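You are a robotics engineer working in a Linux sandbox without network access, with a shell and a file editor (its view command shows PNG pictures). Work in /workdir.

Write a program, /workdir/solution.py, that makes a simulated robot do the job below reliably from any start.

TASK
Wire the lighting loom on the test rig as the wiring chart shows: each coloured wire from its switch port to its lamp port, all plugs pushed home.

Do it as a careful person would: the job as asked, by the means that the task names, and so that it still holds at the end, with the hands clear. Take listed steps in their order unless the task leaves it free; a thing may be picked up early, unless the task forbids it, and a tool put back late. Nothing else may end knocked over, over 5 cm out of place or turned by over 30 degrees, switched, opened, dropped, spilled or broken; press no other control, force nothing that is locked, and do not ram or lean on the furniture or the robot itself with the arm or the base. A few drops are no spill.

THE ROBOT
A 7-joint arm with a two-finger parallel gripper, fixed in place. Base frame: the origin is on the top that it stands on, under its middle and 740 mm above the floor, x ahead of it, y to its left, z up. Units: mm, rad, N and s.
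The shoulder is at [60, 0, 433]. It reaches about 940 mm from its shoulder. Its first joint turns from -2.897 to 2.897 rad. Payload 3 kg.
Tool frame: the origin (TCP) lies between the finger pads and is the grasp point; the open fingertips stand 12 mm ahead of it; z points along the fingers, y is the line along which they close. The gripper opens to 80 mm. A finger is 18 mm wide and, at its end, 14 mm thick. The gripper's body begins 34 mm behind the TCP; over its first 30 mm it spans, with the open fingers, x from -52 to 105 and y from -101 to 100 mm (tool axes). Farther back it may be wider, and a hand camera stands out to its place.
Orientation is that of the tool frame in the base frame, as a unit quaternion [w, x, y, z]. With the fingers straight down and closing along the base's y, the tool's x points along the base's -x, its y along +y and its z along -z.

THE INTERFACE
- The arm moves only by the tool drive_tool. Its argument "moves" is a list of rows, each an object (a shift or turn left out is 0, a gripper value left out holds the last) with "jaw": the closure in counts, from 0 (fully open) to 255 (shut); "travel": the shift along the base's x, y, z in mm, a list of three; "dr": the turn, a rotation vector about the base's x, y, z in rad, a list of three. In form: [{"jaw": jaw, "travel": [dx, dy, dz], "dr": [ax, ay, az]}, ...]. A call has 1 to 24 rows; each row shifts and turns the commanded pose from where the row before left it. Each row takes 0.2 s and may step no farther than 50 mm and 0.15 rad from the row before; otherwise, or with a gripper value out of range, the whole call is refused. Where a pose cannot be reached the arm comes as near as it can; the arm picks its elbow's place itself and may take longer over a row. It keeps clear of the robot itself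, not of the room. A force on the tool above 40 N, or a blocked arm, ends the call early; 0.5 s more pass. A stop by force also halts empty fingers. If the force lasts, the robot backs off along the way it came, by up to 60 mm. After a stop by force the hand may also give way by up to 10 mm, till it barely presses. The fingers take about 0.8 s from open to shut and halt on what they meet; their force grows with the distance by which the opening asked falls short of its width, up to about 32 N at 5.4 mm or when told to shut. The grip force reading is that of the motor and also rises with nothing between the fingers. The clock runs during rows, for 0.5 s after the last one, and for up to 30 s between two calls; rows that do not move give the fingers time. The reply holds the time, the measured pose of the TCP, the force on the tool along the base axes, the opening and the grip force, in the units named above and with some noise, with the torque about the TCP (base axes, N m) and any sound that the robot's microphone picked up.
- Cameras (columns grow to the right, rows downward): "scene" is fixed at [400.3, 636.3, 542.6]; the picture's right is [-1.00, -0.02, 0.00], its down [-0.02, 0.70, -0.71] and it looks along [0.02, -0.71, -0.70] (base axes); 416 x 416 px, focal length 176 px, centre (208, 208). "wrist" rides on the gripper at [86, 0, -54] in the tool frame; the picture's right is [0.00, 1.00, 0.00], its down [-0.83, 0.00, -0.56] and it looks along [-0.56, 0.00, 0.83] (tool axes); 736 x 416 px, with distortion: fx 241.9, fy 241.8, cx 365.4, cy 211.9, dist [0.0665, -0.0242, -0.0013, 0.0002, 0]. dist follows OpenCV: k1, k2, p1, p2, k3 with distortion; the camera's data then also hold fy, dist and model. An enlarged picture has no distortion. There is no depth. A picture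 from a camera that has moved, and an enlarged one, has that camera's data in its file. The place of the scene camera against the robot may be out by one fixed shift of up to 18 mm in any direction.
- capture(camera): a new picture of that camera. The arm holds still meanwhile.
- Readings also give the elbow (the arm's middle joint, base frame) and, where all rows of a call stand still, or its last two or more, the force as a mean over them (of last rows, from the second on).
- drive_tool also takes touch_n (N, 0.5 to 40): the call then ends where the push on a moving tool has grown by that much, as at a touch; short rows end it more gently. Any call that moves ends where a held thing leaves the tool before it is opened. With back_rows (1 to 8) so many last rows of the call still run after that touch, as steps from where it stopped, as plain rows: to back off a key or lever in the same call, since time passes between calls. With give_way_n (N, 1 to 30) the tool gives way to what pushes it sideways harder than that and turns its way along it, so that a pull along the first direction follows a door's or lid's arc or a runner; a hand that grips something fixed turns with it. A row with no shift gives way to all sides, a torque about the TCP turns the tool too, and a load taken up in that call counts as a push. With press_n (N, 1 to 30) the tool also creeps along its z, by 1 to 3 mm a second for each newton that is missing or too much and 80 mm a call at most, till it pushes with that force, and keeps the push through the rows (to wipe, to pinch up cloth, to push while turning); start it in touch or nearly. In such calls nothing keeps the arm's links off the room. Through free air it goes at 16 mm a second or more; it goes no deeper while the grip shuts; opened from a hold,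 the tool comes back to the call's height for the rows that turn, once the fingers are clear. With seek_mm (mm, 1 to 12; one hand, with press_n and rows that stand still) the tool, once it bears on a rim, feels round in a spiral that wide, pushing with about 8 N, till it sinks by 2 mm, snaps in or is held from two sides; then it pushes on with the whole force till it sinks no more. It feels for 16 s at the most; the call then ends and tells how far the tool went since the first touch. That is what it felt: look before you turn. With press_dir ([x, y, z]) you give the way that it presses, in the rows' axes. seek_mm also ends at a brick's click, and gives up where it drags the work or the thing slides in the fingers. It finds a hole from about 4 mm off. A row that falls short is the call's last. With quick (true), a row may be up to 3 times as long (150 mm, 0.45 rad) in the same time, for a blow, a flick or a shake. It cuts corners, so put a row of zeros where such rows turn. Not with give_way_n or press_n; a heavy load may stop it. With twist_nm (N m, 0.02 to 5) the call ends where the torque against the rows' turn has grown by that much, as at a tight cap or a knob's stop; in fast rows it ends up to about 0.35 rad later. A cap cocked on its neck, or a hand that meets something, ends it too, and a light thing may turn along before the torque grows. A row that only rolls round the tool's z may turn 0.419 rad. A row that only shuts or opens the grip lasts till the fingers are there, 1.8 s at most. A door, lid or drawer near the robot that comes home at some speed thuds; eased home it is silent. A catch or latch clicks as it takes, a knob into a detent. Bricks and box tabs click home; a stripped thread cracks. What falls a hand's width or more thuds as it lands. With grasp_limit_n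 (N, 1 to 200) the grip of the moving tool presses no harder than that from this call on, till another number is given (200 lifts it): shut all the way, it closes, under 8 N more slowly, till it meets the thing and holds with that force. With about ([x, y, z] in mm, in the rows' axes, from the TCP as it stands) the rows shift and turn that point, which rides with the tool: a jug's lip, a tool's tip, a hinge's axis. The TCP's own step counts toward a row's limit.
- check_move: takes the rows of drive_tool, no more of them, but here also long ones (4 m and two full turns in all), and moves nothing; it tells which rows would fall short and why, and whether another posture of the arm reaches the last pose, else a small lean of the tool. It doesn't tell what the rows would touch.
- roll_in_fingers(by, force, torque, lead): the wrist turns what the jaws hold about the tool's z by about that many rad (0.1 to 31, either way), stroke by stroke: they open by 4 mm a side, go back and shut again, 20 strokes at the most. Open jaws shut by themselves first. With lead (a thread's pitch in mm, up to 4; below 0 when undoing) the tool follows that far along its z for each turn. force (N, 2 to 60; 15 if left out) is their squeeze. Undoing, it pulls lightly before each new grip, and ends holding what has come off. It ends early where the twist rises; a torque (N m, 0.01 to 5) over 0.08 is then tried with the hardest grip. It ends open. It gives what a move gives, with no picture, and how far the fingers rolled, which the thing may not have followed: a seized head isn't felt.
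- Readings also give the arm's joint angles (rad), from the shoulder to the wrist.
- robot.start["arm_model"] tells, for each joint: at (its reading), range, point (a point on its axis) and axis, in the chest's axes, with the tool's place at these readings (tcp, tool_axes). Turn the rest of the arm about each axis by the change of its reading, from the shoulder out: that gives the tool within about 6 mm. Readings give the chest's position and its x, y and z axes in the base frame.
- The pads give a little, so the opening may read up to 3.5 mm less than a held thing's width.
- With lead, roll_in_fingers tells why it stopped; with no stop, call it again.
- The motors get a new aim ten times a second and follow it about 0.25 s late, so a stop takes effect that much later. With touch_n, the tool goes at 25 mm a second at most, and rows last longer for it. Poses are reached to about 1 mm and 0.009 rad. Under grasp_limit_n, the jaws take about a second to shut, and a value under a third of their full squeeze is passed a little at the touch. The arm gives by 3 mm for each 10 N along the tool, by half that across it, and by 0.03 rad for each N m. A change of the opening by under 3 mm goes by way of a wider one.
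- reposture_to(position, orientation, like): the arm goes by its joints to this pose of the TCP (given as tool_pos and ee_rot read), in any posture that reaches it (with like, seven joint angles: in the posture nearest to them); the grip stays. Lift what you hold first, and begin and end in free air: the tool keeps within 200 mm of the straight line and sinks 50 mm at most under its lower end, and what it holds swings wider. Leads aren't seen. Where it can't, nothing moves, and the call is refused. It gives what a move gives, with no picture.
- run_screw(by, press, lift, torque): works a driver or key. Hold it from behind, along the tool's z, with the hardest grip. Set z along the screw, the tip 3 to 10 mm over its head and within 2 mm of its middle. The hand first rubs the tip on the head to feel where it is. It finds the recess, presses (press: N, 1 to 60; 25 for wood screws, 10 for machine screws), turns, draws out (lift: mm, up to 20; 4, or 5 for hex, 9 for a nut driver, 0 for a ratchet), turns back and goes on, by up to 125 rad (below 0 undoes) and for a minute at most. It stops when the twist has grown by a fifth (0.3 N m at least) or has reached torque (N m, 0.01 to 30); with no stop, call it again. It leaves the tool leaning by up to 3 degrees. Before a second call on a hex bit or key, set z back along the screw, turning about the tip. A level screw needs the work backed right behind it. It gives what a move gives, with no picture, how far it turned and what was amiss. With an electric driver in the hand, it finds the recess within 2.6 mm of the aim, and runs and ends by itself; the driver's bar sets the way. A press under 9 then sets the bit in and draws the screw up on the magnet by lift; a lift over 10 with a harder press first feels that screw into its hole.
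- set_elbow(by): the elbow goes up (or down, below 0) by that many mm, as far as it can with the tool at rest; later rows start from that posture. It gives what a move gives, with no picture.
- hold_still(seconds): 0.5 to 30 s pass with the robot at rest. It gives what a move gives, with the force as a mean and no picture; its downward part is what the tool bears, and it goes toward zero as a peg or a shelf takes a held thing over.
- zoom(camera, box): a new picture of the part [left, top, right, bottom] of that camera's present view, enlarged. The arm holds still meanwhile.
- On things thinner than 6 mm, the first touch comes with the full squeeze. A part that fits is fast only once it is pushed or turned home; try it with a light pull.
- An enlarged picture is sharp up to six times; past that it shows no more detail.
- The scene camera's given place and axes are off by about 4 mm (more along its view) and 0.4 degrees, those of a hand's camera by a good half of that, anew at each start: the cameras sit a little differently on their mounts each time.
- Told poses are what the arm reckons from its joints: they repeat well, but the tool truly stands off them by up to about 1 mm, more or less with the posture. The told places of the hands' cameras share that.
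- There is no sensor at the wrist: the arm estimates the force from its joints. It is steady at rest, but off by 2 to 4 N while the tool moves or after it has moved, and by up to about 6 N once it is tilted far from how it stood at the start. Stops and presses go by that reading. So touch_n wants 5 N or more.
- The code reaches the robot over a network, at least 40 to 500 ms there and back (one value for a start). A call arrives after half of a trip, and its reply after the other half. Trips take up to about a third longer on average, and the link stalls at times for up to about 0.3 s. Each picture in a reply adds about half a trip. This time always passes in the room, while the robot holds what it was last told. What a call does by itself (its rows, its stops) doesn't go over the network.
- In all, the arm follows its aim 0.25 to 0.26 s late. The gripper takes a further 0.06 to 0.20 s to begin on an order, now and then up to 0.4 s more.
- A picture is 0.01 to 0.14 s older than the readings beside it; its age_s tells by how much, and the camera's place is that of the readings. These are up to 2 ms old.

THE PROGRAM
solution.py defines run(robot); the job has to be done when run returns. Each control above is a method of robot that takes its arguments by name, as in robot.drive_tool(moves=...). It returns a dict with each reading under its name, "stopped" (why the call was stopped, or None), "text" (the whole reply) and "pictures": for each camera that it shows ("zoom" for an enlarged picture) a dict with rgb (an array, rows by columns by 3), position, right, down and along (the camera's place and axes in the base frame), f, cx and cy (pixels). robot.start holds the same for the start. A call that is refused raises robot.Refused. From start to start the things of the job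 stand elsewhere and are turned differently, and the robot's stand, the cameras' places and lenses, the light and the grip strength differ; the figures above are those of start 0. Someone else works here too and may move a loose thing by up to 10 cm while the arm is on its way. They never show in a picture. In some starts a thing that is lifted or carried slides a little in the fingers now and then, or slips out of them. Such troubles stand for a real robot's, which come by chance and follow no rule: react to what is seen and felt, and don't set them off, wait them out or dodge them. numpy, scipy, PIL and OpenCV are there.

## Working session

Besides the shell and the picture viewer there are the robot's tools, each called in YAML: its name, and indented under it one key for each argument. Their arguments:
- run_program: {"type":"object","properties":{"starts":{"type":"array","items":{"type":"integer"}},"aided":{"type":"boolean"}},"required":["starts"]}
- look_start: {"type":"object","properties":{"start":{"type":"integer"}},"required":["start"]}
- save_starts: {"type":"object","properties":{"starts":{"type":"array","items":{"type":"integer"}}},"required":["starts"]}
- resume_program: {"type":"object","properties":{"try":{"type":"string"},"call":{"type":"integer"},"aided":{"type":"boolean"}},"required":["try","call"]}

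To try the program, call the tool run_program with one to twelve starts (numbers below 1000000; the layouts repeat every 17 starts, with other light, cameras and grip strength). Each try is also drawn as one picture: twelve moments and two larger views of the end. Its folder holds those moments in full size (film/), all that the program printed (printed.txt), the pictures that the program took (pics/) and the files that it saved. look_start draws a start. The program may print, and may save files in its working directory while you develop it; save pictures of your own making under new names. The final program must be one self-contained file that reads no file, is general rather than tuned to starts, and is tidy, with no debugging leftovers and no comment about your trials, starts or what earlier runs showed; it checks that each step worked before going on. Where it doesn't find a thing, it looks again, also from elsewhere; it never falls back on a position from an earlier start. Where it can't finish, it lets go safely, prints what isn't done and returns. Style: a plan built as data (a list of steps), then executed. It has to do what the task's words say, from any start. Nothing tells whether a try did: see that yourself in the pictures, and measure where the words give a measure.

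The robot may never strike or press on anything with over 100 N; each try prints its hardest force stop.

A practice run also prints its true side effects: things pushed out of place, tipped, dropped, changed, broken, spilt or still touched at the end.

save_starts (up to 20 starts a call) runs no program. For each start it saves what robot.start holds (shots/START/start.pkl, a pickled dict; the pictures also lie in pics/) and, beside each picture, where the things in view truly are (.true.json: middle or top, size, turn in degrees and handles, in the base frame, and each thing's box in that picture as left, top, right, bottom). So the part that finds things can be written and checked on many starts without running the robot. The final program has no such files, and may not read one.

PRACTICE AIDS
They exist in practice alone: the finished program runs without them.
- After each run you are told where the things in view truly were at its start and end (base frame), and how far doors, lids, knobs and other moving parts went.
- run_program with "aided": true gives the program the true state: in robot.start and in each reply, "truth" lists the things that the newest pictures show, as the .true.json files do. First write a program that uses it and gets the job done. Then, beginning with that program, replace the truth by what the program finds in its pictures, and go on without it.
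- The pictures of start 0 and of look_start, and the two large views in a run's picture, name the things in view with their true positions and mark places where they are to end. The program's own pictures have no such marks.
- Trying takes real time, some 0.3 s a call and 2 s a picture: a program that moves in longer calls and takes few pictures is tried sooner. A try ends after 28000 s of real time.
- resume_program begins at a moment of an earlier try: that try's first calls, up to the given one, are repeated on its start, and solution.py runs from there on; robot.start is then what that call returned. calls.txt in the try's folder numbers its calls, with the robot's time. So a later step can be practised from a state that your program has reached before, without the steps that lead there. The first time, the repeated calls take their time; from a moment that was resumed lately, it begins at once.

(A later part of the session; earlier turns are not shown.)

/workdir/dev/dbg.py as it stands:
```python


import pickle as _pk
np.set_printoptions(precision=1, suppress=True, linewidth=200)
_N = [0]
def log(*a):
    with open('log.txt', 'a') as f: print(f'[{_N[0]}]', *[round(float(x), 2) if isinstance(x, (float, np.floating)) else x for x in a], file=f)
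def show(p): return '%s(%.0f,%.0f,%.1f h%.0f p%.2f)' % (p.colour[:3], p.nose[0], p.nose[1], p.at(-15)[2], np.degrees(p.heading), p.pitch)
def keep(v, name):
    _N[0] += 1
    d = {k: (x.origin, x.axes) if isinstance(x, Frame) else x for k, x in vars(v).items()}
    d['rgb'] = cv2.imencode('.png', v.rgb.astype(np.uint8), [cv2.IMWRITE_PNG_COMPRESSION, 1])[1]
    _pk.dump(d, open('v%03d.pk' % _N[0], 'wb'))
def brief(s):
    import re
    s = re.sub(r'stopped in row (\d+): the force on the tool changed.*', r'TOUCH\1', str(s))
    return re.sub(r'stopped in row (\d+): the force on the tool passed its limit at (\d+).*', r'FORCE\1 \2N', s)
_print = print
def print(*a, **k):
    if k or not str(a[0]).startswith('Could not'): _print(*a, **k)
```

View /tmp/a.png

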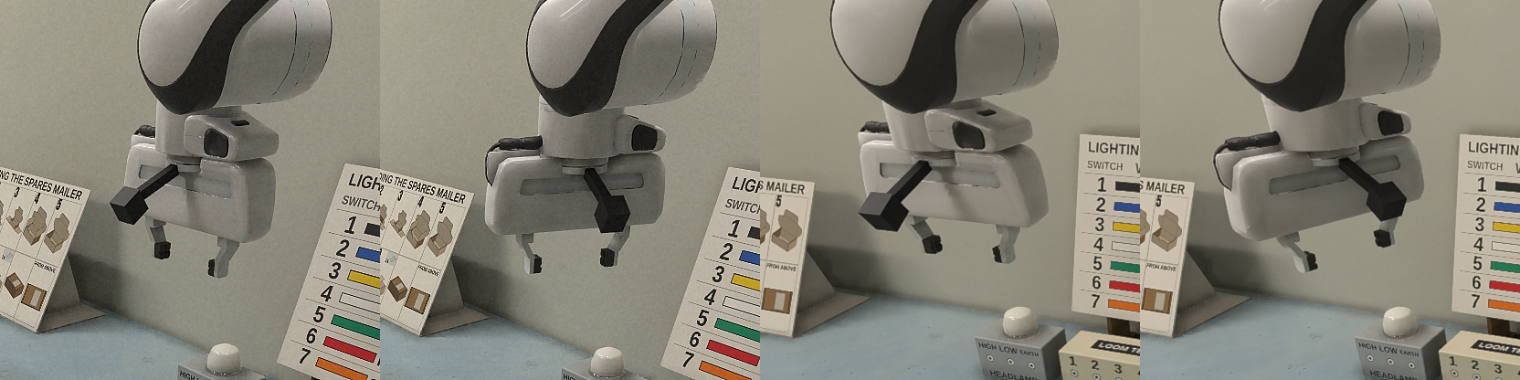

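```bash
cd /workdir && ls && wc -l src/* && cat build.sh && cat src/a_base.py
```

```text
build.sh
dev
pics
runs
shots
solution.py
src
start0
  190 src/a_base.py
   65 src/b_rig.py
   71 src/c_ports.py
   54 src/d_colours.py
  188 src/e_plugs.py
   76 src/f_chart.py
  128 src/g_grips.py
  134 src/h_arm.py
  313 src/j_work.py
   75 src/k_plan.py
 1294 total
#!/bin/bash
cd /workdir
if [ "$1" = final ]; then cat src/[a-y]_*.py | grep -v '#dbg$' > solution.py; else cat src/[a-y]_*.py dev/dbg.py $1 > solution.py; fi
python3 -c "import ast;ast.parse(open('solution.py').read())"; wc -l solution.py
"""Wires the lighting loom on the test rig as its chart shows.

Most of the work is done in the rig's frame: the origin lies on the bench under switch port 4,
x points into the rig, y to the left of someone who faces it, z up.
"""
import itertools
from collections import Counter, namedtuple

import cv2
import numpy as np
from scipy import ndimage
from scipy.optimize import least_squares, linear_sum_assignment
from scipy.spatial.transform import Rotation

UP = np.array([0.0, 0.0, 1.0])

# The rig: where each port lies along its front, in mm.
PORTS = {
    "HEADLAMP: HIGH": 280, "HEADLAMP: LOW": 240, "HEADLAMP: EARTH": 200,
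    **{f"SWITCH {n}": 160 - 40 * n for n in range(1, 8)},
    "TAIL LAMP: TAIL": -195, "TAIL LAMP: STOP": -235,
    "INDICATOR: LEFT": -305, "INDICATOR: RIGHT": -345,
}
PORT_Z = 40.0
RIG_TOP = 80.0
BENCH_DEPTH = 340.0


class Trouble(Exception):
    """A step did not have the effect that it should have had."""


# ---------------------------------------------------------------- geometry

def wrap(angle):
    return (angle + np.pi) % (2 * np.pi) - np.pi


def unit(vectors):
    return vectors / (np.linalg.norm(vectors, axis=-1, keepdims=True) + 1e-9)


def turn(rotvec):
    return Rotation.from_rotvec(rotvec).as_matrix()


def ahead(heading):
    return np.array([np.cos(heading), np.sin(heading), 0.0])


def aside(heading):
    return np.array([-np.sin(heading), np.cos(heading), 0.0])


def tool_axes(heading, lean):
    """Fingers down and leaning toward the heading, with the camera behind them."""
    z = ahead(heading) * np.sin(lean) - UP * np.cos(lean)
    y = aside(heading)
    return np.column_stack([np.cross(y, z), y, z])


def lattice(*ranges):
    return np.stack(np.meshgrid(*ranges, indexing="ij"), -1).astype(float)


class Frame:
    """A place and axes; local coordinates go out by to_world and come in by to_local."""

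    def __init__(self, origin, axes):
        self.origin, self.axes = np.array(origin, float), np.array(axes, float)

    @classmethod
    def level(cls, x, y, heading):
        return cls([x, y, 0.0], turn(UP * heading))

    @classmethod
    def of_tool(cls, reply):
        return cls(reply["tool_pos"], Rotation.from_quat(np.roll(reply["ee_rot"], -1)).as_matrix())

    def to_world(self, points):
        return np.asarray(points, float) @ self.axes.T + self.origin

    def to_local(self, points):
        return (np.asarray(points, float) - self.origin) @ self.axes

    def carry(self, inner):
        return Frame(self.to_world(inner.origin), self.axes @ inner.axes)

    def relate(self, other):
        return Frame(self.to_local(other.origin), self.axes.T @ other.axes)

    def inverse(self):
        return self.relate(Frame.level(0, 0, 0))


def hand_pose(x, y, z, heading=0.0, lean=0.0):
    return Frame([x, y, z], tool_axes(heading, lean))


def at_height(pose, z):
    return Frame([*pose.origin[:2], z], pose.axes)


def shifted(pose, shift):
    return Frame(pose.origin + shift, pose.axes)


def port_place(port):
    return np.array([0.0, PORTS[port], PORT_Z])


# ---------------------------------------------------------------- pictures

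def sample(image, pixels, outside=0.0):
    """The image's values at an array of (column, row) places."""
    flat = np.asarray(pixels, np.float32).reshape(-1, 2)
    padded = np.pad(flat, ((0, -len(flat) % 1024), (0, 0))).reshape(-1, 1024, 2)
    values = cv2.remap(image, padded, None, cv2.INTER_LINEAR, borderValue=(outside,) * 4)
    return values.reshape((-1,) + image.shape[2:])[:len(flat)].reshape(np.shape(pixels)[:-1] + image.shape[2:])


class View:
    """One picture with its camera."""

    def __init__(self, picture):
        self.rgb = np.asarray(picture["rgb"], np.float32)
        axes = np.column_stack([picture["right"], picture["down"], picture["along"]])
        self.camera = Frame(picture["position"], Rotation.from_matrix(axes).as_matrix())
        self.focal = np.array([picture["f"], picture.get("fy") or picture["f"]], float)
        self.centre = np.array([picture["cx"], picture["cy"]], float) - 0.5
        self.dist = picture.get("dist")
        self.base = None
        self.tool = None
        self.opening = None
        self.maps = None

    def project(self, points):
        local = self.camera.to_local(points)
        depth = np.maximum(local[..., 2], 1e-3)
        x, y = local[..., 0] / depth, local[..., 1] / depth
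        r2 = x * x + y * y
        if self.dist is not None:
            k1, k2, p1, p2, k3 = self.dist
            r = np.minimum(r2, 3.3)
            gain = 1 + r * (k1 + r * (k2 + r * k3))
            x, y = (x * gain + 2 * p1 * x * y + p2 * (r + 2 * x * x),
                    y * gain + 2 * p2 * x * y + p1 * (r + 2 * y * y))
        pixels = np.stack([x, y], -1) * self.focal + self.centre
        return np.where((r2 < 4.0)[..., None], pixels, -1000.0)

    def inside(self, pixels, margin=1):
        size = np.array(self.rgb.shape[1::-1])
        return np.all((pixels >= margin) & (pixels <= size - 1 - margin), -1)

    def rays(self, pixels):
        flat = (np.asarray(pixels, float) - self.centre) / self.focal
        if self.dist is not None:
            straight = cv2.undistortPoints(flat.reshape(-1, 1, 2), np.eye(3), np.asarray(self.dist, float))
            flat = straight.reshape(flat.shape)
        return unit(np.concatenate([flat, np.ones_like(flat[..., :1])], -1)) @ self.camera.axes.T

    def on_level(self, pixels, z):
        """Where the rays through the pixels reach the height z."""
        rays = self.rays(pixels)
        return self.camera.origin + rays * (z - self.camera.origin[2]) / np.minimum(rays[..., 2:], -1e-3)

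    def behind_fingers(self, points):
        """Which points the fingers or the gripper's body hide from the hand's camera."""
        if self.tool is None:
            return np.zeros(np.shape(points)[:-1], bool)
        eye = self.tool.to_local(self.camera.origin)
        ray = self.tool.to_local(points) - eye
        hidden = np.zeros(ray.shape[:-1], bool)
        for x in (11.0, 0.0, -11.0):
            share = (x - eye[0]) / np.minimum(ray[..., 0], -1e-3)
            y = np.abs(eye[1] + share * ray[..., 1]) - self.opening / 2
            z = eye[2] + share * ray[..., 2]
            finger = (z < 13.5) & (y > -1.5) & (y < 17 + np.clip(-z, 0, 30) * 0.5)
            hidden |= (share < 1) & (finger | (z < -31))
        return hidden

    def shows(self, points):
        return self.inside(self.project(points)) & ~self.behind_fingers(points)


def tones(rgb):
    """Log brightness, redness and yellowness: shade changes only the first."""
    r, g, b = np.moveaxis(np.log(np.asarray(rgb, np.float32) + 6.0), -1, 0)
    return np.stack([(r + g + b) / 3, r - g, (r + g) / 2 - b], -1)
```

```bash
cd /workdir && cat src/g_grips.py src/h_arm.py
```

```text
# ---------------------------------------------------------------- choosing a grip

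LEAN = 0.3                  # keeps the gripper's body off the lamps when the plug is home
HEADINGS = (-1.1, 2.6)      # the headings to which the wrist turns without a change of posture
FINGER = 14.0               # a finger's thickness
HOVER = 13.5                # a wire above this height can be brushed aside

# The hand's corners in the tool's frame: its body, the camera and what stands opposite, the fingertips.
HAND = np.vstack([corners.reshape(-1, 3) for corners in (
    lattice([-18, 18], [-100, 100], [-34]), lattice([-27, 27], [-100, 100], [-60]),
    lattice([-52, 105], [-45, 45], [-56]), lattice([-9, 9], [-27, 27], [12]))])

Grip = namedtuple("Grip", "around kind cost pose heading skew lean gap entry")


def tip_drop(lean):
    """How far the fingertips reach below the TCP."""
    return 12 * np.cos(lean) + 9 * abs(np.sin(lean))


class Surroundings:
    """A loose plug with the wires round it and the plugs that are already in their ports."""

    def __init__(self, plug, beads, filled, arm):
        self.plug, self.beads, self.arm = plug, beads, arm
        self.rigid = lattice(np.arange(-46, 0, 8), [PORTS[port] for port in filled], [PORT_Z]).reshape(-1, 3)
        along, across, above = plug.frame.to_local(beads.points).T
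        self.own = beads.colours == plug.colour
        body = self.own & (along > -48) & (along < 6) & (np.abs(across) < 5) & (np.abs(above) < 10)
        pin = np.isin(beads.colours, ["black", "white"]) & (np.abs(along - 7) < 9) & (np.abs(across) < 3) & (above < 6)
        self.itself = body | pin
        self.trailing = self.own & (along < 0) & (np.abs(across) < 5 - 0.08 * along)

    def hand_fits(self, places, axes, gap):
        """At which of the places the hand is within reach and keeps off the rig and the plugs in it."""
        x, y, z = np.moveaxis((self.rigid - places[..., None, :]) @ axes, -1, 0)
        body = (np.abs(x) < 27) & (np.abs(y) < 107) & (z < -27.5)
        fingers = (np.abs(x) < 15) & (np.abs(y) < gap / 2 + FINGER + 2 - 0.5 * z)
        clear = ~(body | fingers).any(-1) & (places[..., 0] + (HAND @ axes[0]).max() < -4)
        return clear & (self.arm.overreach(Frame(places, axes)) < 0)

    def way_in(self, wires, place, heading, lean):
        """The nearest offset at which shut fingers pass between the hovering wires, and its cost."""
        span = np.arange(-48, 49, 4)
        offsets = lattice(span, span, [0]).reshape(-1, 3)
        overlap = finger_overlap(wires, place + offsets, heading, lean, FINGER).max(1, initial=-9)
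        costs = 0.06 * np.linalg.norm(offsets, axis=1) + 20 * ramp(overlap, -4, 1)
        costs[~self.hand_fits(place + offsets, tool_axes(heading, lean), 0)] = np.inf
        return offsets[costs.argmin()], costs.min()

    def grip(self, kind, cost, target, heading, skew, lean, gap, others):
        """The grip, with the cost of whatever is in the fingers' way added; None where the hand does not fit."""
        margin, above = (0.3, 2.0) if kind == "wire" else (1.2, 7.5)
        place = np.r_[target[:2], max(tip_drop(lean) + margin, target[2] + above)]
        if not HEADINGS[0] <= heading <= HEADINGS[1] or not self.hand_fits(place, tool_axes(heading, lean), gap):
            return None
        near = others & (np.linalg.norm(self.beads.points - place, axis=1) < 85)
        low, high = (self.beads.only(near & ((self.beads.points[:, 2] > HOVER) == side)) for side in (False, True))
        along, across, _ = ((low.points - place) @ turn(UP * heading)).T
        tips = place[2] - tip_drop(lean) + np.clip(along + 6, 0, 18) * np.sin(lean)
        pliant = (low.radii < 3) & (np.abs(across) > PLUG_RADIUS)
        rise = np.maximum(np.minimum(low.points[:, 2] + low.radii, np.where(pliant, 5.5, np.inf)) - tips, 0)
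        between = (np.abs(across) < gap / 2 - 1) & (rise > 0)
        hindrance = np.where(rise > 5, 25, rise * (0.6 + 4 * abs(lean)) + 4 * between)
        cost += (hindrance * ramp(finger_overlap(low, place, heading, lean, gap / 2 + FINGER), -2, 1)).max(initial=0)
        entry = None
        if (finger_overlap(high, place, heading, lean, gap / 2 + FINGER) > -4).any():
            entry, detour = self.way_in(high.only(slice(None, None, 2)), place, heading, lean)
            cost += 0.5 + detour
        return Grip(self, kind, cost, Frame(place, tool_axes(heading, lean)), heading, skew, lean, gap, entry)

    def plug_grips(self):
        """Grips on the plug's body: leaning, to take it to its port, or upright, to shift it first."""
        plug = self.plug
        leaning = np.clip(LEAN + plug.pitch, 0.0, 0.36)
        kinds = [("leaning", 0, 0, leaning), ("upright", 3, 0, 0.0), ("upright", 4, np.pi, 0.0),
                 ("upright", 5, 0, -0.5)]
        skews = (0, 0.15, -0.15, 0.3, -0.3, 0.45, -0.45, 0.7, -0.7)
        for (kind, cost, flip, lean), along, skew in itertools.product(kinds, (-21, -16, -10), skews):
            heading = wrap(plug.heading + skew + flip)
            for slack, shift in ((9, 0), (5, 0), (9, 2), (9, -2)):
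                extra = 0.2 * (along + 21) + 5 * abs(skew) + 0.3 * (slack < 9) + 0.2 * abs(shift)
                yield self.grip(kind, cost + extra, plug.at(along) + shift * aside(heading), heading, skew, lean,
                                2 * PLUG_RADIUS + slack + 24 * abs(skew), ~self.itself)

    def wire_grips(self):
        """Grips on the wire behind the plug, to draw the plug out of a crowd."""
        points, wire = self.beads.points, self.own & (self.beads.radii < 3)
        point, course = self.plug.at(-40), -self.plug.frame.axes[:, 0]
        for length in range(8, 72, 8):
            near = wire & (np.linalg.norm(points - point - 8 * course, axis=1) < 5)
            step = points[near].mean(0) - point if near.any() else 8 * course
            point, course = point + step, unit(course + unit(step))
            itself = wire & (np.linalg.norm(np.cross(points - point, course), axis=1) < 5)
            if near.any() and length > 8:
                for flip, lean in itertools.product((np.pi, 0), (0.0, 0.35, -0.5)):
                    heading = wrap(np.arctan2(course[1], course[0]) + flip)
                    yield self.grip("wire", 7 + 0.03 * length + 8 * abs(lean), point, heading, 0, lean, 12, ~itself)

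    def grips(self):
        return [grip for grip in (*self.plug_grips(), *self.wire_grips()) if grip is not None]

    def free_place(self, grip, held):
        """A pose of the hand that lays the held plug, turned toward the rig, where there is room beside it."""
        axes = tool_axes(np.clip(grip.heading - wrap(self.plug.heading + grip.skew), -0.6, 2.9), grip.lean)
        span = np.arange(-72, 73, 4)
        start = self.plug.at(-15)
        middles = np.clip(start + lattice(span, span, [0]).reshape(-1, 3), [-260, -280, 0], [-70, 300, 0])
        middles[:, 2] = PLUG_RADIUS + 2
        places = middles - axes @ held.to_world([-15, 0, 0])
        places[:, 2] = np.maximum(places[:, 2], tip_drop(grip.lean) + 3)
        others = self.beads.only(~self.itself & ~self.trailing).only(slice(None, None, 2))
        offset = np.abs(others.points - middles[:, None])
        overlap = others.radii + np.minimum(34 - offset[..., 0], 30 - offset[..., 1])
        costs = (overlap * np.where(others.points[:, 2] < HOVER + 5, 1.0, 0.4)).max(1, initial=0)
        fits = self.hand_fits(places, axes, 20) & self.hand_fits(middles + [0, 10, 8], tool_axes(0, LEAN), 20)
        costs += 0.07 * np.linalg.norm(middles - start, axis=1) + 99 * ~fits
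        return Frame(places[costs.argmin()], axes) if costs.min() < 99 else shifted(grip.pose, [-50, 0, 3])


def finger_overlap(beads, places, heading, lean, half_width):
    """By how much each bead reaches into the space that the fingers pass on their way down."""
    offset = beads.points - places[..., None, :]
    along, across = offset @ ahead(heading), np.abs(offset @ aside(heading))
    front, rear = 9.5 + 10 * np.sin(lean), 9.5 + offset[..., 2] * np.tan(lean)
    return beads.radii + np.minimum(np.minimum(front - along, rear + along), half_width - across)


# ---------------------------------------------------------------- the arm

WRIST_OFFSET, WRIST_HEIGHT = 88.0, 207.0     # from the tool's axis and from the TCP
FULL_STRETCH = 712.0


def jaw_counts(gap):
    return int(np.clip(round(255 * (1 - gap / 80)), 0, 255))


class Arm:
    """The robot's controls, in the rig's frame."""

    def __init__(self, robot):
        self.robot = robot
        self.reply = robot.start
        self.rig = Frame.level(0, 0, 0)
        self.mount = Frame.level(0, 0, 0)
        self.order = Frame.of_tool(robot.start)
        self.tool_from_camera = View(robot.start["pictures"]["wrist"]).camera.relate(self.order)
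        self.shoulder = np.add(robot.start["chest position"], robot.start["arm_model"]["point"][0])
        self.heard = ""

    @property
    def tool(self):
        return self.rig.relate(Frame.of_tool(self.reply))

    @property
    def aim(self):
        return self.rig.relate(self.order)

    @property
    def force(self):
        return np.array(self.reply["ft_force"]) @ self.rig.axes

    @property
    def opening(self):
        return self.reply["opening"]

    def overreach(self, pose):
        """By how much the wrist would be too far from the shoulder, in mm."""
        x, y, z = np.moveaxis(pose.to_local(self.rig.to_local(self.shoulder)), -1, 0)
        return np.hypot(np.hypot(x, y) - WRIST_OFFSET, z + WRIST_HEIGHT) - FULL_STRETCH

    def rows_to(self, poses, step, swing):
        """Rows through the poses, rounded so that the rounding does not add up."""
        rows, last = [], self.order
        for pose in map(self.rig.carry, poses):
            shift = pose.origin - last.origin
            twist = Rotation.from_matrix(pose.axes @ last.axes.T).as_rotvec()
            shares = np.linspace(0, 1, int(max(np.linalg.norm(shift) / step, np.linalg.norm(twist) / swing)) + 2)
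            shifts, twists = (np.diff(np.outer(shares, whole).round(digits), axis=0).round(digits).tolist()
                              for whole, digits in ((shift, 1), (twist, 3)))
            rows += [{"travel": travel, "dr": dr} for travel, dr in zip(shifts, twists)]
            last = pose
        return rows

    def reaches(self, *poses):
        try:
            return "short" not in self.robot.check_move(moves=self.rows_to(poses, 1000.0, 4.0))["text"]
        except self.robot.Refused:
            return False

    def drive(self, rows, **options):
        self.reply = self.robot.drive_tool(moves=rows, **options)
        self.heard += str(self.reply.get("heard") or "")
        if self.reply["stopped"] or self.reply.get("heard"): log("   !", brief(self.reply["stopped"]), self.reply.get("heard"), self.tool.origin, self.force)  #dbg
        return not self.reply["stopped"]

    def move(self, *poses, step=35.0, gap=None, rest=0, **options):
        """Drives through the poses; tells whether it got to the last one without a stop."""
        rows = self.rows_to(poses, step, min(0.12, step / 150)) + [{"travel": [0, 0, 0]} for _ in range(rest)]
        if gap is not None:
            rows[0]["jaw"] = jaw_counts(gap)
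        for first in range(0, len(rows), 24):
            if not self.drive(rows[first:first + 24], **options):
                self.order = Frame.of_tool(self.reply)
                return False
        self.order = self.rig.carry(poses[-1])
        if rest > 1:
            self.order = Frame.of_tool(self.reply)
        return True

    def go(self, *poses, **options):
        """A move through free air, which has to arrive."""
        if not self.move(*poses, **options) or np.linalg.norm(self.tool.origin - poses[-1].origin) > 6:
            raise Trouble("the hand did not get where it was sent")

    def keep_elbow_up(self):
        """Keeps the shoulder from turning over, which would swing the elbow out toward the wall."""
        _, bend, twist, *_ = self.reply["joint angles"]
        if abs(twist) > 1.3:
            log("  STRAIGHTEN", np.array(self.reply["joint angles"]))  #dbg
            self.move(at_height(self.aim, max(self.aim.origin[2], 150)), hand_pose(-200, -40, 260))
            ready = self.rig.carry(hand_pose(-160, 0, 180))
            bearing = np.arctan2(*(ready.origin - self.shoulder)[1::-1])
            self.reply = self.robot.reposture_to(
                position=ready.origin.tolist(), like=[float(bearing), 0.4, 0, 2.3, 0, 0.5, 1.0],
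                orientation=np.roll(Rotation.from_matrix(ready.axes).as_quat(), 1).tolist())
            self.order = Frame.of_tool(self.reply)
        elif abs(twist) > 0.4 and bend < 0.3:
            self.reply = self.robot.set_elbow(by=100)
            self.order = Frame.of_tool(self.reply)

    def feel_for_hole(self):
        self.drive([{"travel": [0, 0, 0]}] * 3, press_n=18, seek_mm=6, press_dir=self.rig.axes[:, 0].tolist())
        self.order = Frame.of_tool(self.reply)

    def set_gap(self, gap):
        for _ in range(2):
            if self.drive([{"jaw": jaw_counts(gap)}]):
                return
            self.order = Frame.of_tool(self.reply)

    def view(self, reply, name):
        view = View(reply["pictures"][name])
        view.base, view.camera = self.rig.inverse(), self.rig.relate(view.camera)
        view.tool, view.opening = view.camera.carry(self.tool_from_camera), self.opening
        view.camera = view.camera.carry(self.mount)
        keep(view, name)  #dbg
        return view

    def look(self):
        return self.view(self.robot.capture(camera="wrist"), "wrist")

    def look_closely(self, points):
        """An enlarged picture of the points."""
        wide = View(self.robot.start["pictures"]["wrist"])
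        wide.camera = self.tool.carry(self.tool_from_camera.relate(self.mount))
        pixels = np.clip(wide.project(points), 0, wide.rgb.shape[1::-1]).reshape(-1, 2)
        box = [int(edge) for edge in (*pixels.min(0), *pixels.max(0))]
        return self.view(self.robot.zoom(camera="wrist", box=box), "zoom")
```

```bash
cd /workdir && cat src/j_work.py src/k_plan.py
```

```text
# ---------------------------------------------------------------- the steps

TRAVEL_Z = 80.0             # with the TCP this high the fingertips pass over the plugged wires
BENCH = (-BENCH_DEPTH, -520), (0, 520)
HELD_VIEW = lattice([-22, 30], [-42, 42], [10])


class Fitter:
    """Does the steps, and keeps what is known of the chart, the loose plugs and the filled ports."""

    def __init__(self, robot):
        self.arm = Arm(robot)
        self.chart = {}
        self.loose = {colour: [] for colour in COLOURS}
        self.filled = set()
        self.tried = Counter()
        self.held = None

    def open_ports(self, colour):
        return [port for port in self.chart[colour] if port not in self.filled]

    def rise(self):
        if self.arm.aim.origin[2] < TRAVEL_Z - 3:
            self.arm.move(at_height(self.arm.aim, TRAVEL_Z), step=15)

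    def look_from(self, pose):
        self.rise()
        self.arm.keep_elbow_up()
        self.arm.move(shifted(pose, [0, -1.2 * max(self.arm.overreach(pose), 0), 0]), gap=80, rest=2)
        return self.arm.look()

    # Getting ready

    def overviews(self):
        """Pictures that may show the rig: those at hand, then new ones from high up round the robot."""
        arm = self.arm
        yield View(arm.robot.start["pictures"]["scene"])
        yield arm.view(arm.robot.start, "wrist")
        x, y, _ = arm.tool.origin
        for bearing in (*np.arange(np.arctan2(y, x), -1.9, -0.5), *np.arange(-1.5, 1.9, 0.5)):
            yield self.look_from(hand_pose(*450 * ahead(bearing)[:2], 430, bearing - 0.8))
            yield View(arm.robot.capture(camera="scene")["pictures"]["scene"])

    def find_rig(self):
        arm = self.arm
        arm.rig = Frame.level(0, 0, 0)
        arm.move(at_height(arm.aim, 430))
        for view in self.overviews():
            likeness, guess = spot_rig(view)
            if likeness > 0.65:
                arm.rig = guess
                arm.move(hand_pose(-200, -70, 430))
                likeness, correction = spot_rig(self.look_from(hand_pose(-200, -70, 300, lean=0.15)))
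                log("rig", likeness)  #dbg
                if likeness > 0.7:
                    arm.rig = arm.rig.carry(correction)
                    return
                arm.rig = Frame.level(0, 0, 0)
                arm.move(at_height(arm.aim, 430))
        raise Trouble("the rig was not found")

    def measure_rig(self):
        """Finds the rig's exact place and the camera's on the hand, from the ports seen at many angles."""
        arm = self.arm
        first = [hand_pose(-130, 0, 130, lean=0.35)]
        second = [hand_pose(-70, 0, 110, lean=0.55), hand_pose(-110, -230, 130, lean=0.25),
                  hand_pose(-100, -60, 120, 0.6, 0.35), hand_pose(-45, 0, 120, lean=-0.05),
                  hand_pose(-100, 60, 120, -0.6, 0.35), hand_pose(-110, 220, 120, lean=0.35)]
        for poses, reach, tolerance in ((first, 18, 7.0), (second, 10, 0.5)):
            views = [self.look_from(pose) for pose in poses]
            sightings = [(view, pixels) for view in views if len(pixels := find_ports(view, reach)) > 3]
            if len(sightings) <= len(poses) / 2:
                raise Trouble("too few ports were seen")
            correction, mount, error = fit_ports(sightings, free_mount=len(poses) > 1)
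            log("calib", correction.origin, mount.origin, error, [len(s[1]) for s in sightings])  #dbg
            if error > tolerance:
                raise Trouble("the ports do not lie as expected")
            arm.rig, arm.mount = arm.rig.carry(correction), arm.mount.carry(mount)

    def locate_rig(self):
        self.find_rig()
        self.measure_rig()

    def read_chart(self):
        for y, z, lean in ((-80, 350, 0.45), (-100, 330, 0.6), (-60, 330, 0.6), (-95, 360, 0.4)):
            self.arm.move(hand_pose(-210, y, z, lean=lean), gap=80, rest=2)
            self.chart = parse_chart(self.arm.look_closely(on_chart([110, -260], [90, 335]))) or {}
            if self.chart:
                return
        raise Trouble("the chart could not be read")

    def survey(self, *colours):
        """Looks over the bench for the loose plugs, and again from elsewhere if some are missing."""
        routes = [((-120, -240), (-170, -110), (-120, 20), (-170, 150), (-120, 280)),
                  ((-40, 360), (-230, 240), (-40, 110), (-230, -20), (-40, -150), (-60, -290))]
        missing = list(colours or COLOURS)
        for route in routes:
            views = [self.look_from(hand_pose(x, y, 190, lean=-0.25)) for x, y in route]
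            for colour in list(missing):
                found = find_plugs(views, colour, *BENCH, len(self.open_ports(colour)))
                log("survey", *map(show, found))  #dbg
                if found or route is routes[0]:
                    self.loose[colour] = found
                if len(found) == len(self.open_ports(colour)):
                    missing.remove(colour)
            if not missing:
                return

    # Fetching a plug

    def plug_for(self, colour, port):
        """Of a wire's loose plugs, the one on the port's side."""
        if not self.loose[colour]:
            self.survey(colour)
        if not self.loose[colour]:
            raise Trouble(f"no loose {colour} plug was found")
        side = 2 * PORTS[port] - sum(PORTS[end] for end in self.chart[colour])
        return max(self.loose[colour], key=lambda plug: side * plug.nose[1])

    def inspect(self, colour, port):
        """Looks from three sides at the plug for the port; gives the grips on it, and on its twin if that is close."""
        for _ in range(4):
            middle = self.plug_for(colour, port).at(-15)
            centre = hand_pose(min(middle[0] + 45, -32), max(middle[1], -235), 105, lean=-0.15)
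            centre.origin[1] -= max(self.arm.overreach(centre) + 65, 0)
            views = [self.look_from(shifted(centre, shift)) for shift in ([0, -60, 0], [-65, 0, 0], [0, 60, 0])]
            self.loose[colour] = find_plugs(views, colour, middle - 130, middle + 130, len(self.open_ports(colour)))
            log("inspect", *map(show, self.loose[colour]))  #dbg
            if self.loose[colour] and np.linalg.norm((seen := self.plug_for(colour, port).at(-15)) - middle) < 40:
                beads = find_beads(views, self.plug_for(colour, port).at(-35))
                return [grip for plug in self.loose[colour] if np.linalg.norm(plug.at(-15) - seen) < 28
                        for grip in Surroundings(plug.settled(), beads, self.filled, self.arm).grips()]
        raise Trouble(f"the {colour} plug could not be seen from close by")

    def choose_grip(self, grips, port):
        """The cheapest grip in reach; kinds that were tried for this port already count as dearer."""
        refused = set()
        for grip in sorted(grips, key=lambda grip: grip.cost + 2 * self.tried[port, grip.kind]):
            alike = (round(grip.lean, 1), round(grip.heading, 1), *np.round(grip.pose.origin[:2] / 12))
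            entry = shifted(grip.pose, 10 * UP + (0 if grip.entry is None else grip.entry))
            if alike not in refused and self.arm.reaches(at_height(entry, TRAVEL_Z), entry, grip.pose):
                self.tried[port, grip.kind] += 1
                log("grip", grip.kind, "cost %.1f" % grip.cost, grip.around.plug.frame.to_local(grip.pose.origin), "skew %.2f lean %.2f" % (grip.skew, grip.lean), grip.gap, grip.entry, "refused", len(refused))  #dbg
                return grip
            refused.add(alike)
        raise Trouble("the plug is out of reach")

    def hover(self, grip):
        """Brings the fingers just over the plug; gives the grip as corrected by a last look, and the way out."""
        arm, plug = self.arm, grip.around.plug
        over = at_height(grip.pose, max(plug.at(-15)[2] + 7 + tip_drop(grip.lean), grip.pose.origin[2] + 6))
        entry = over if grip.entry is None else shifted(over, grip.entry)
        arm.go(at_height(entry, TRAVEL_Z), gap=grip.gap if grip.entry is None else 1, rest=2)
        arm.go(entry, step=10, rest=2)
        if grip.entry is not None:
            arm.go(over, step=6)
            arm.set_gap(grip.gap)
        (seen,), overlap = fit_plugs([arm.look()], [plug])
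        side = grip.pose.axes[:, 1]
        slip = (seen.at(-18) - plug.at(-18)) @ side
        if overlap < 0.7 or abs(slip) > 1.5: log("  recheck", overlap, slip)  #dbg
        if UNSEEN < overlap < 0.3 or overlap > 0.6 and abs(slip) > 10:
            raise Trouble(f"the {plug.colour} plug has moved")
        correction = side * slip * (overlap > 0.6 and grip.kind != "wire")
        if np.linalg.norm(correction) > 1:
            arm.go(shifted(over, correction), step=4)
        return shifted(grip.pose, correction), [shifted(over, 3 * UP), shifted(entry, 3 * UP)]

    def take(self, grip):
        """Grips and lifts a little; tells whether the plug is held well enough to be pushed home."""
        arm, plug = self.arm, grip.around.plug
        pose, way_out = self.hover(grip)
        if arm.move(at_height(pose, max(pose.origin[2], tip_drop(grip.lean) + 1.2)), step=2.5, touch_n=10):
            if grip.kind == "wire":
                arm.move(pose, step=0.5, touch_n=6)
        short = arm.tool.origin[2] - pose.origin[2]
        if short > 5:
            raise Trouble("a finger came down on something")
        arm.set_gap(0.4 if grip.kind == "wire" else 0)
        log("  shut", arm.opening, arm.tool.origin - pose.origin, arm.force)  #dbg
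        if arm.opening < 1:
            raise Trouble(f"the fingers missed the {plug.colour} plug")
        along = plug.frame.to_local(arm.tool.origin)[0]
        squared = plug._replace(nose=plug.at(along), heading=plug.heading + grip.skew)
        self.held = arm.tool.relate(squared._replace(nose=squared.at(-along)).frame)
        if grip.kind != "wire":
            self.held.origin[1] = 0
        arm.go(*way_out, step=8)
        return grip.kind == "leaning" and short < 3 and 9.3 < arm.opening < 11.2

    def lay_down(self, pose):
        arm = self.arm
        arm.move(at_height(pose, max(arm.aim.origin[2], pose.origin[2] + 16)), shifted(pose, 12 * UP), step=10, rest=2)
        arm.move(pose, step=2, touch_n=7)
        arm.set_gap(max(arm.opening + 8, 14))
        self.held = None
        self.rise()

    def fetch(self, colour, port):
        """Gets the plug into the fingers, first moving it to a free place if it lies in a crowd."""
        for _ in range(4):
            grip = self.choose_grip(self.inspect(colour, port), port)
            ready = self.take(grip)
            self.loose[colour] = [plug for plug in self.loose[colour]
                                  if np.linalg.norm((plug.nose - grip.around.plug.nose)[:2]) > 1]
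            if ready:
                return
            pose = grip.around.free_place(grip, self.held)
            self.loose[colour].append(Plug(colour, pose.carry(self.held).origin, 0.0, 0.0))
            log("  RELOCATE", show(self.loose[colour][-1]))  #dbg
            self.lay_down(pose)
        raise Trouble(f"no good grip was had on the {colour} plug")

    # Plugging it in

    def home_pose(self, port, held):
        """The hand's pose with the plug home, rolled about the pin where the port is very far or very near."""
        for roll in np.arange(0, 0.46, 0.05) if PORTS[port] > 0 else np.arange(0, -0.46, -0.15):
            home = Frame(port_place(port), turn([roll, 0, 0])).carry(held.inverse())
            front, beyond = shifted(home, [-42, -4, -3]), shifted(home, [6, -4, 0])
            if self.arm.overreach(beyond) < -12 + 15 * roll and self.arm.reaches(at_height(front, TRAVEL_Z), front, beyond):
                if roll: log("  roll", roll)  #dbg
                return home
        raise Trouble(f"{port} is out of reach")

    def push(self, home):
        """Pushes the plug in, feeling for the hole if the pin meets its rim; tells whether it snapped home."""
        arm = self.arm
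        arm.heard = ""
        arm.move(shifted(home, [5.5, 0, 0]), step=2, touch_n=22)
        if "snap" not in arm.heard and arm.tool.origin[0] < home.origin[0] - 7:
            arm.move(shifted(arm.tool, [-2, 0, 0]), step=3)
            arm.feel_for_hole()
        log("  pushed", arm.heard, arm.tool.origin - home.origin, arm.force, arm.opening)  #dbg
        if "snap" not in arm.heard and (arm.tool.origin[0] < home.origin[0] - 7 or arm.opening < 8):
            raise Trouble("the pin did not enter the port")
        arm.move(shifted(arm.tool, [0.5, 0, 0]))
        arm.set_gap(19)
        self.held = None
        arm.move(shifted(arm.aim, -34 * arm.aim.axes[:, 2]), step=12)
        return arm.heard.endswith("snap")

    def press_home(self, port, short=0.0):
        """Grips a plug that stands in its port anew, and pushes it."""
        arm = self.arm
        self.rise()
        home = self.home_pose(port, hand_pose(-22, 0, 8, lean=0.35).inverse())
        start = shifted(home, [-short, 0, 0])
        arm.go(shifted(start, -37 * start.axes[:, 2]), gap=20, rest=2)
        arm.go(start, step=5, touch_n=12)
        arm.set_gap(0)
        if arm.opening < 8:
            raise Trouble(f"there is no plug in {port}")
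        self.push(home)

    def connect(self, colour, port):
        arm = self.arm
        log("=====", colour, port, arm.reply["t"], np.array(arm.reply["joint angles"]))  #dbg
        self.fetch(colour, port)
        self.rise()
        home = self.home_pose(port, self.held)
        front = shifted(home, [-42, 0, -2])
        arm.go(at_height(front, TRAVEL_Z), step=18)
        arm.go(front, step=10, rest=2)
        if not 9 < arm.opening < 11.5:
            raise Trouble(f"the {colour} plug has slipped")
        seen = find_port(arm.look_closely(arm.tool.to_world(HELD_VIEW)), port_place(port), 3)
        if seen is not None:
            home = shifted(home, seen - port_place(port))
        log("  port", None if seen is None else seen - port_place(port))  #dbg
        arm.go(shifted(home, [-PIN - 7, 0, 0]), step=8, rest=1)
        if not self.push(home):
            self.press_home(port, 2.0)
        self.filled.add(port)

    # Finishing

    def check_ports(self):
        """Looks at all the ports, forgets those that are empty and presses on plugs that stand out."""
        stations = np.arange(-290, 320, 100)
        views = [self.look_from(hand_pose(-35, y, 130, lean=-0.25)) for y in stations]
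        doubtful = []
        for colour, ports in self.chart.items():
            for port in self.filled.intersection(ports):
                nearest = [views[k] for k in np.argsort(np.abs(stations - PORTS[port]))[:2]]
                (plug,), overlap = fit_plugs(nearest, [Plug(colour, port_place(port), 0.0, 0.0)])
                log("check", port, overlap, plug.at(-28) - port_place(port) + [28, 0, 0])  #dbg
                if overlap < 0.5 or plug.at(-28)[0] < -30.5:
                    doubtful.append((port, np.clip(-28 - plug.at(-28)[0], 0, PIN)))
        for port, short in doubtful:
            try:
                self.press_home(port, short)
            except Trouble:
                self.filled.remove(port)
                self.let_go()

    def let_go(self):
        """Lays down whatever is held, and lifts the hand clear."""
        arm = self.arm
        if self.held is not None and arm.opening > 1:
            x, y, _ = arm.tool.origin
            arm.move(shifted(arm.aim, [min(-75 - x, 0), 0, 0]), step=8)
            self.lay_down(hand_pose(min(x, -75), np.clip(y, -270, 200), 18, lean=0.25))
        self.held = None
        if arm.opening < 12:
            arm.set_gap(arm.opening + 8)
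        self.rise()

    def park(self):
        self.let_go()
        self.arm.go(hand_pose(-180, -40, 260), gap=80)


# ---------------------------------------------------------------- the plan

Step = namedtuple("Step", "title action arguments tries")

PREPARATION = [
    Step("locate the rig", Fitter.locate_rig, (), 3),
    Step("read the chart", Fitter.read_chart, (), 2),
    Step("find the plugs", Fitter.survey, (), 1),
]
CHECK = Step("check the ports", Fitter.check_ports, (), 1)
PARK = Step("take the hand clear", Fitter.park, (), 2)
ROUNDS = 3


def hindrance(fitter, first, second):
    """How much the first wire, once moved and plugged in, is in the way of the second one's plugs."""
    ports = np.array([PORTS[port] for port in fitter.chart[first]])
    swept = [*ports, *(plug.at(along)[1] for plug in fitter.loose[first] for along in (0, -220))]
    total = 0.0
    for x, y, _ in (plug.at(-15) for plug in fitter.loose[second]):
        beneath = 1 - ramp(np.abs(ports - y).min(), 25, 45)
        total += beneath * (0.7 + 2.5 * ramp(x, -80, -50))
        total += (2.5 * ramp(-x, 100, 150) + 1.5 * ramp(x, -70, -45)) * (min(swept) - 40 < y < max(swept) + 40)
    return total


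def awkwardness(fitter, colour, port):
    """Low for the end to do first: the one with a short way, close to the rig and within easy reach."""
    if not fitter.loose[colour]:
        return 0.0
    plug = fitter.plug_for(colour, port)
    too_far = fitter.arm.overreach(hand_pose(*plug.at(-21)[:2], 15, plug.heading + 0.45, LEAN)) > 0
    return abs(PORTS[port] - plug.nose[1]) - 300 * ramp(plug.nose[0], -55, -25) + 1000 * too_far


def wiring_plan(fitter):
    """A step for each open port: the wires in the order of least hindrance."""
    colours = [colour for colour in fitter.chart if fitter.open_ports(colour)]
    costs = {pair: hindrance(fitter, *pair) for pair in itertools.permutations(colours, 2)}
    order = min(itertools.permutations(colours), key=lambda order: sum(map(costs.get, itertools.combinations(order, 2))))
    plan = []
    for colour in order:
        ports = sorted(fitter.open_ports(colour), key=lambda port: awkwardness(fitter, colour, port))
        plan += [Step(f"plug the {colour} wire into {port}", Fitter.connect, (colour, port), 4) for port in ports]
    return plan + [CHECK]


def execute(fitter, step):
    """Tries a step as often as it allows; tells whether it worked."""
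    for _ in range(step.tries):
        try:
            step.action(fitter, *step.arguments)
            return True
        except (Trouble, fitter.arm.robot.Refused) as trouble:
            log("TROUBLE", step.title, trouble)  #dbg
            print(f"Could not {step.title}: {trouble}.")
            fitter.let_go()
        if fitter.arm.reply["t"] > 1100: return False  #dbg
    return False


def run(robot):
    fitter = Fitter(robot)
    if not all(execute(fitter, step) for step in PREPARATION):
        print("Not done: no wire is plugged in.")
        return
    for _ in range(ROUNDS):
        for step in wiring_plan(fitter):
            if fitter.arm.reply["t"] > 1100: break  #dbg
            execute(fitter, step)
        if len(fitter.filled) == len(PORTS):
            break
    execute(fitter, PARK)
    undone = [f"{colour} to {port}" for colour in fitter.chart for port in fitter.open_ports(colour)]
    print(f"Not done: {', '.join(undone)}." if undone else "All seven wires are plugged in as the chart shows.")
```

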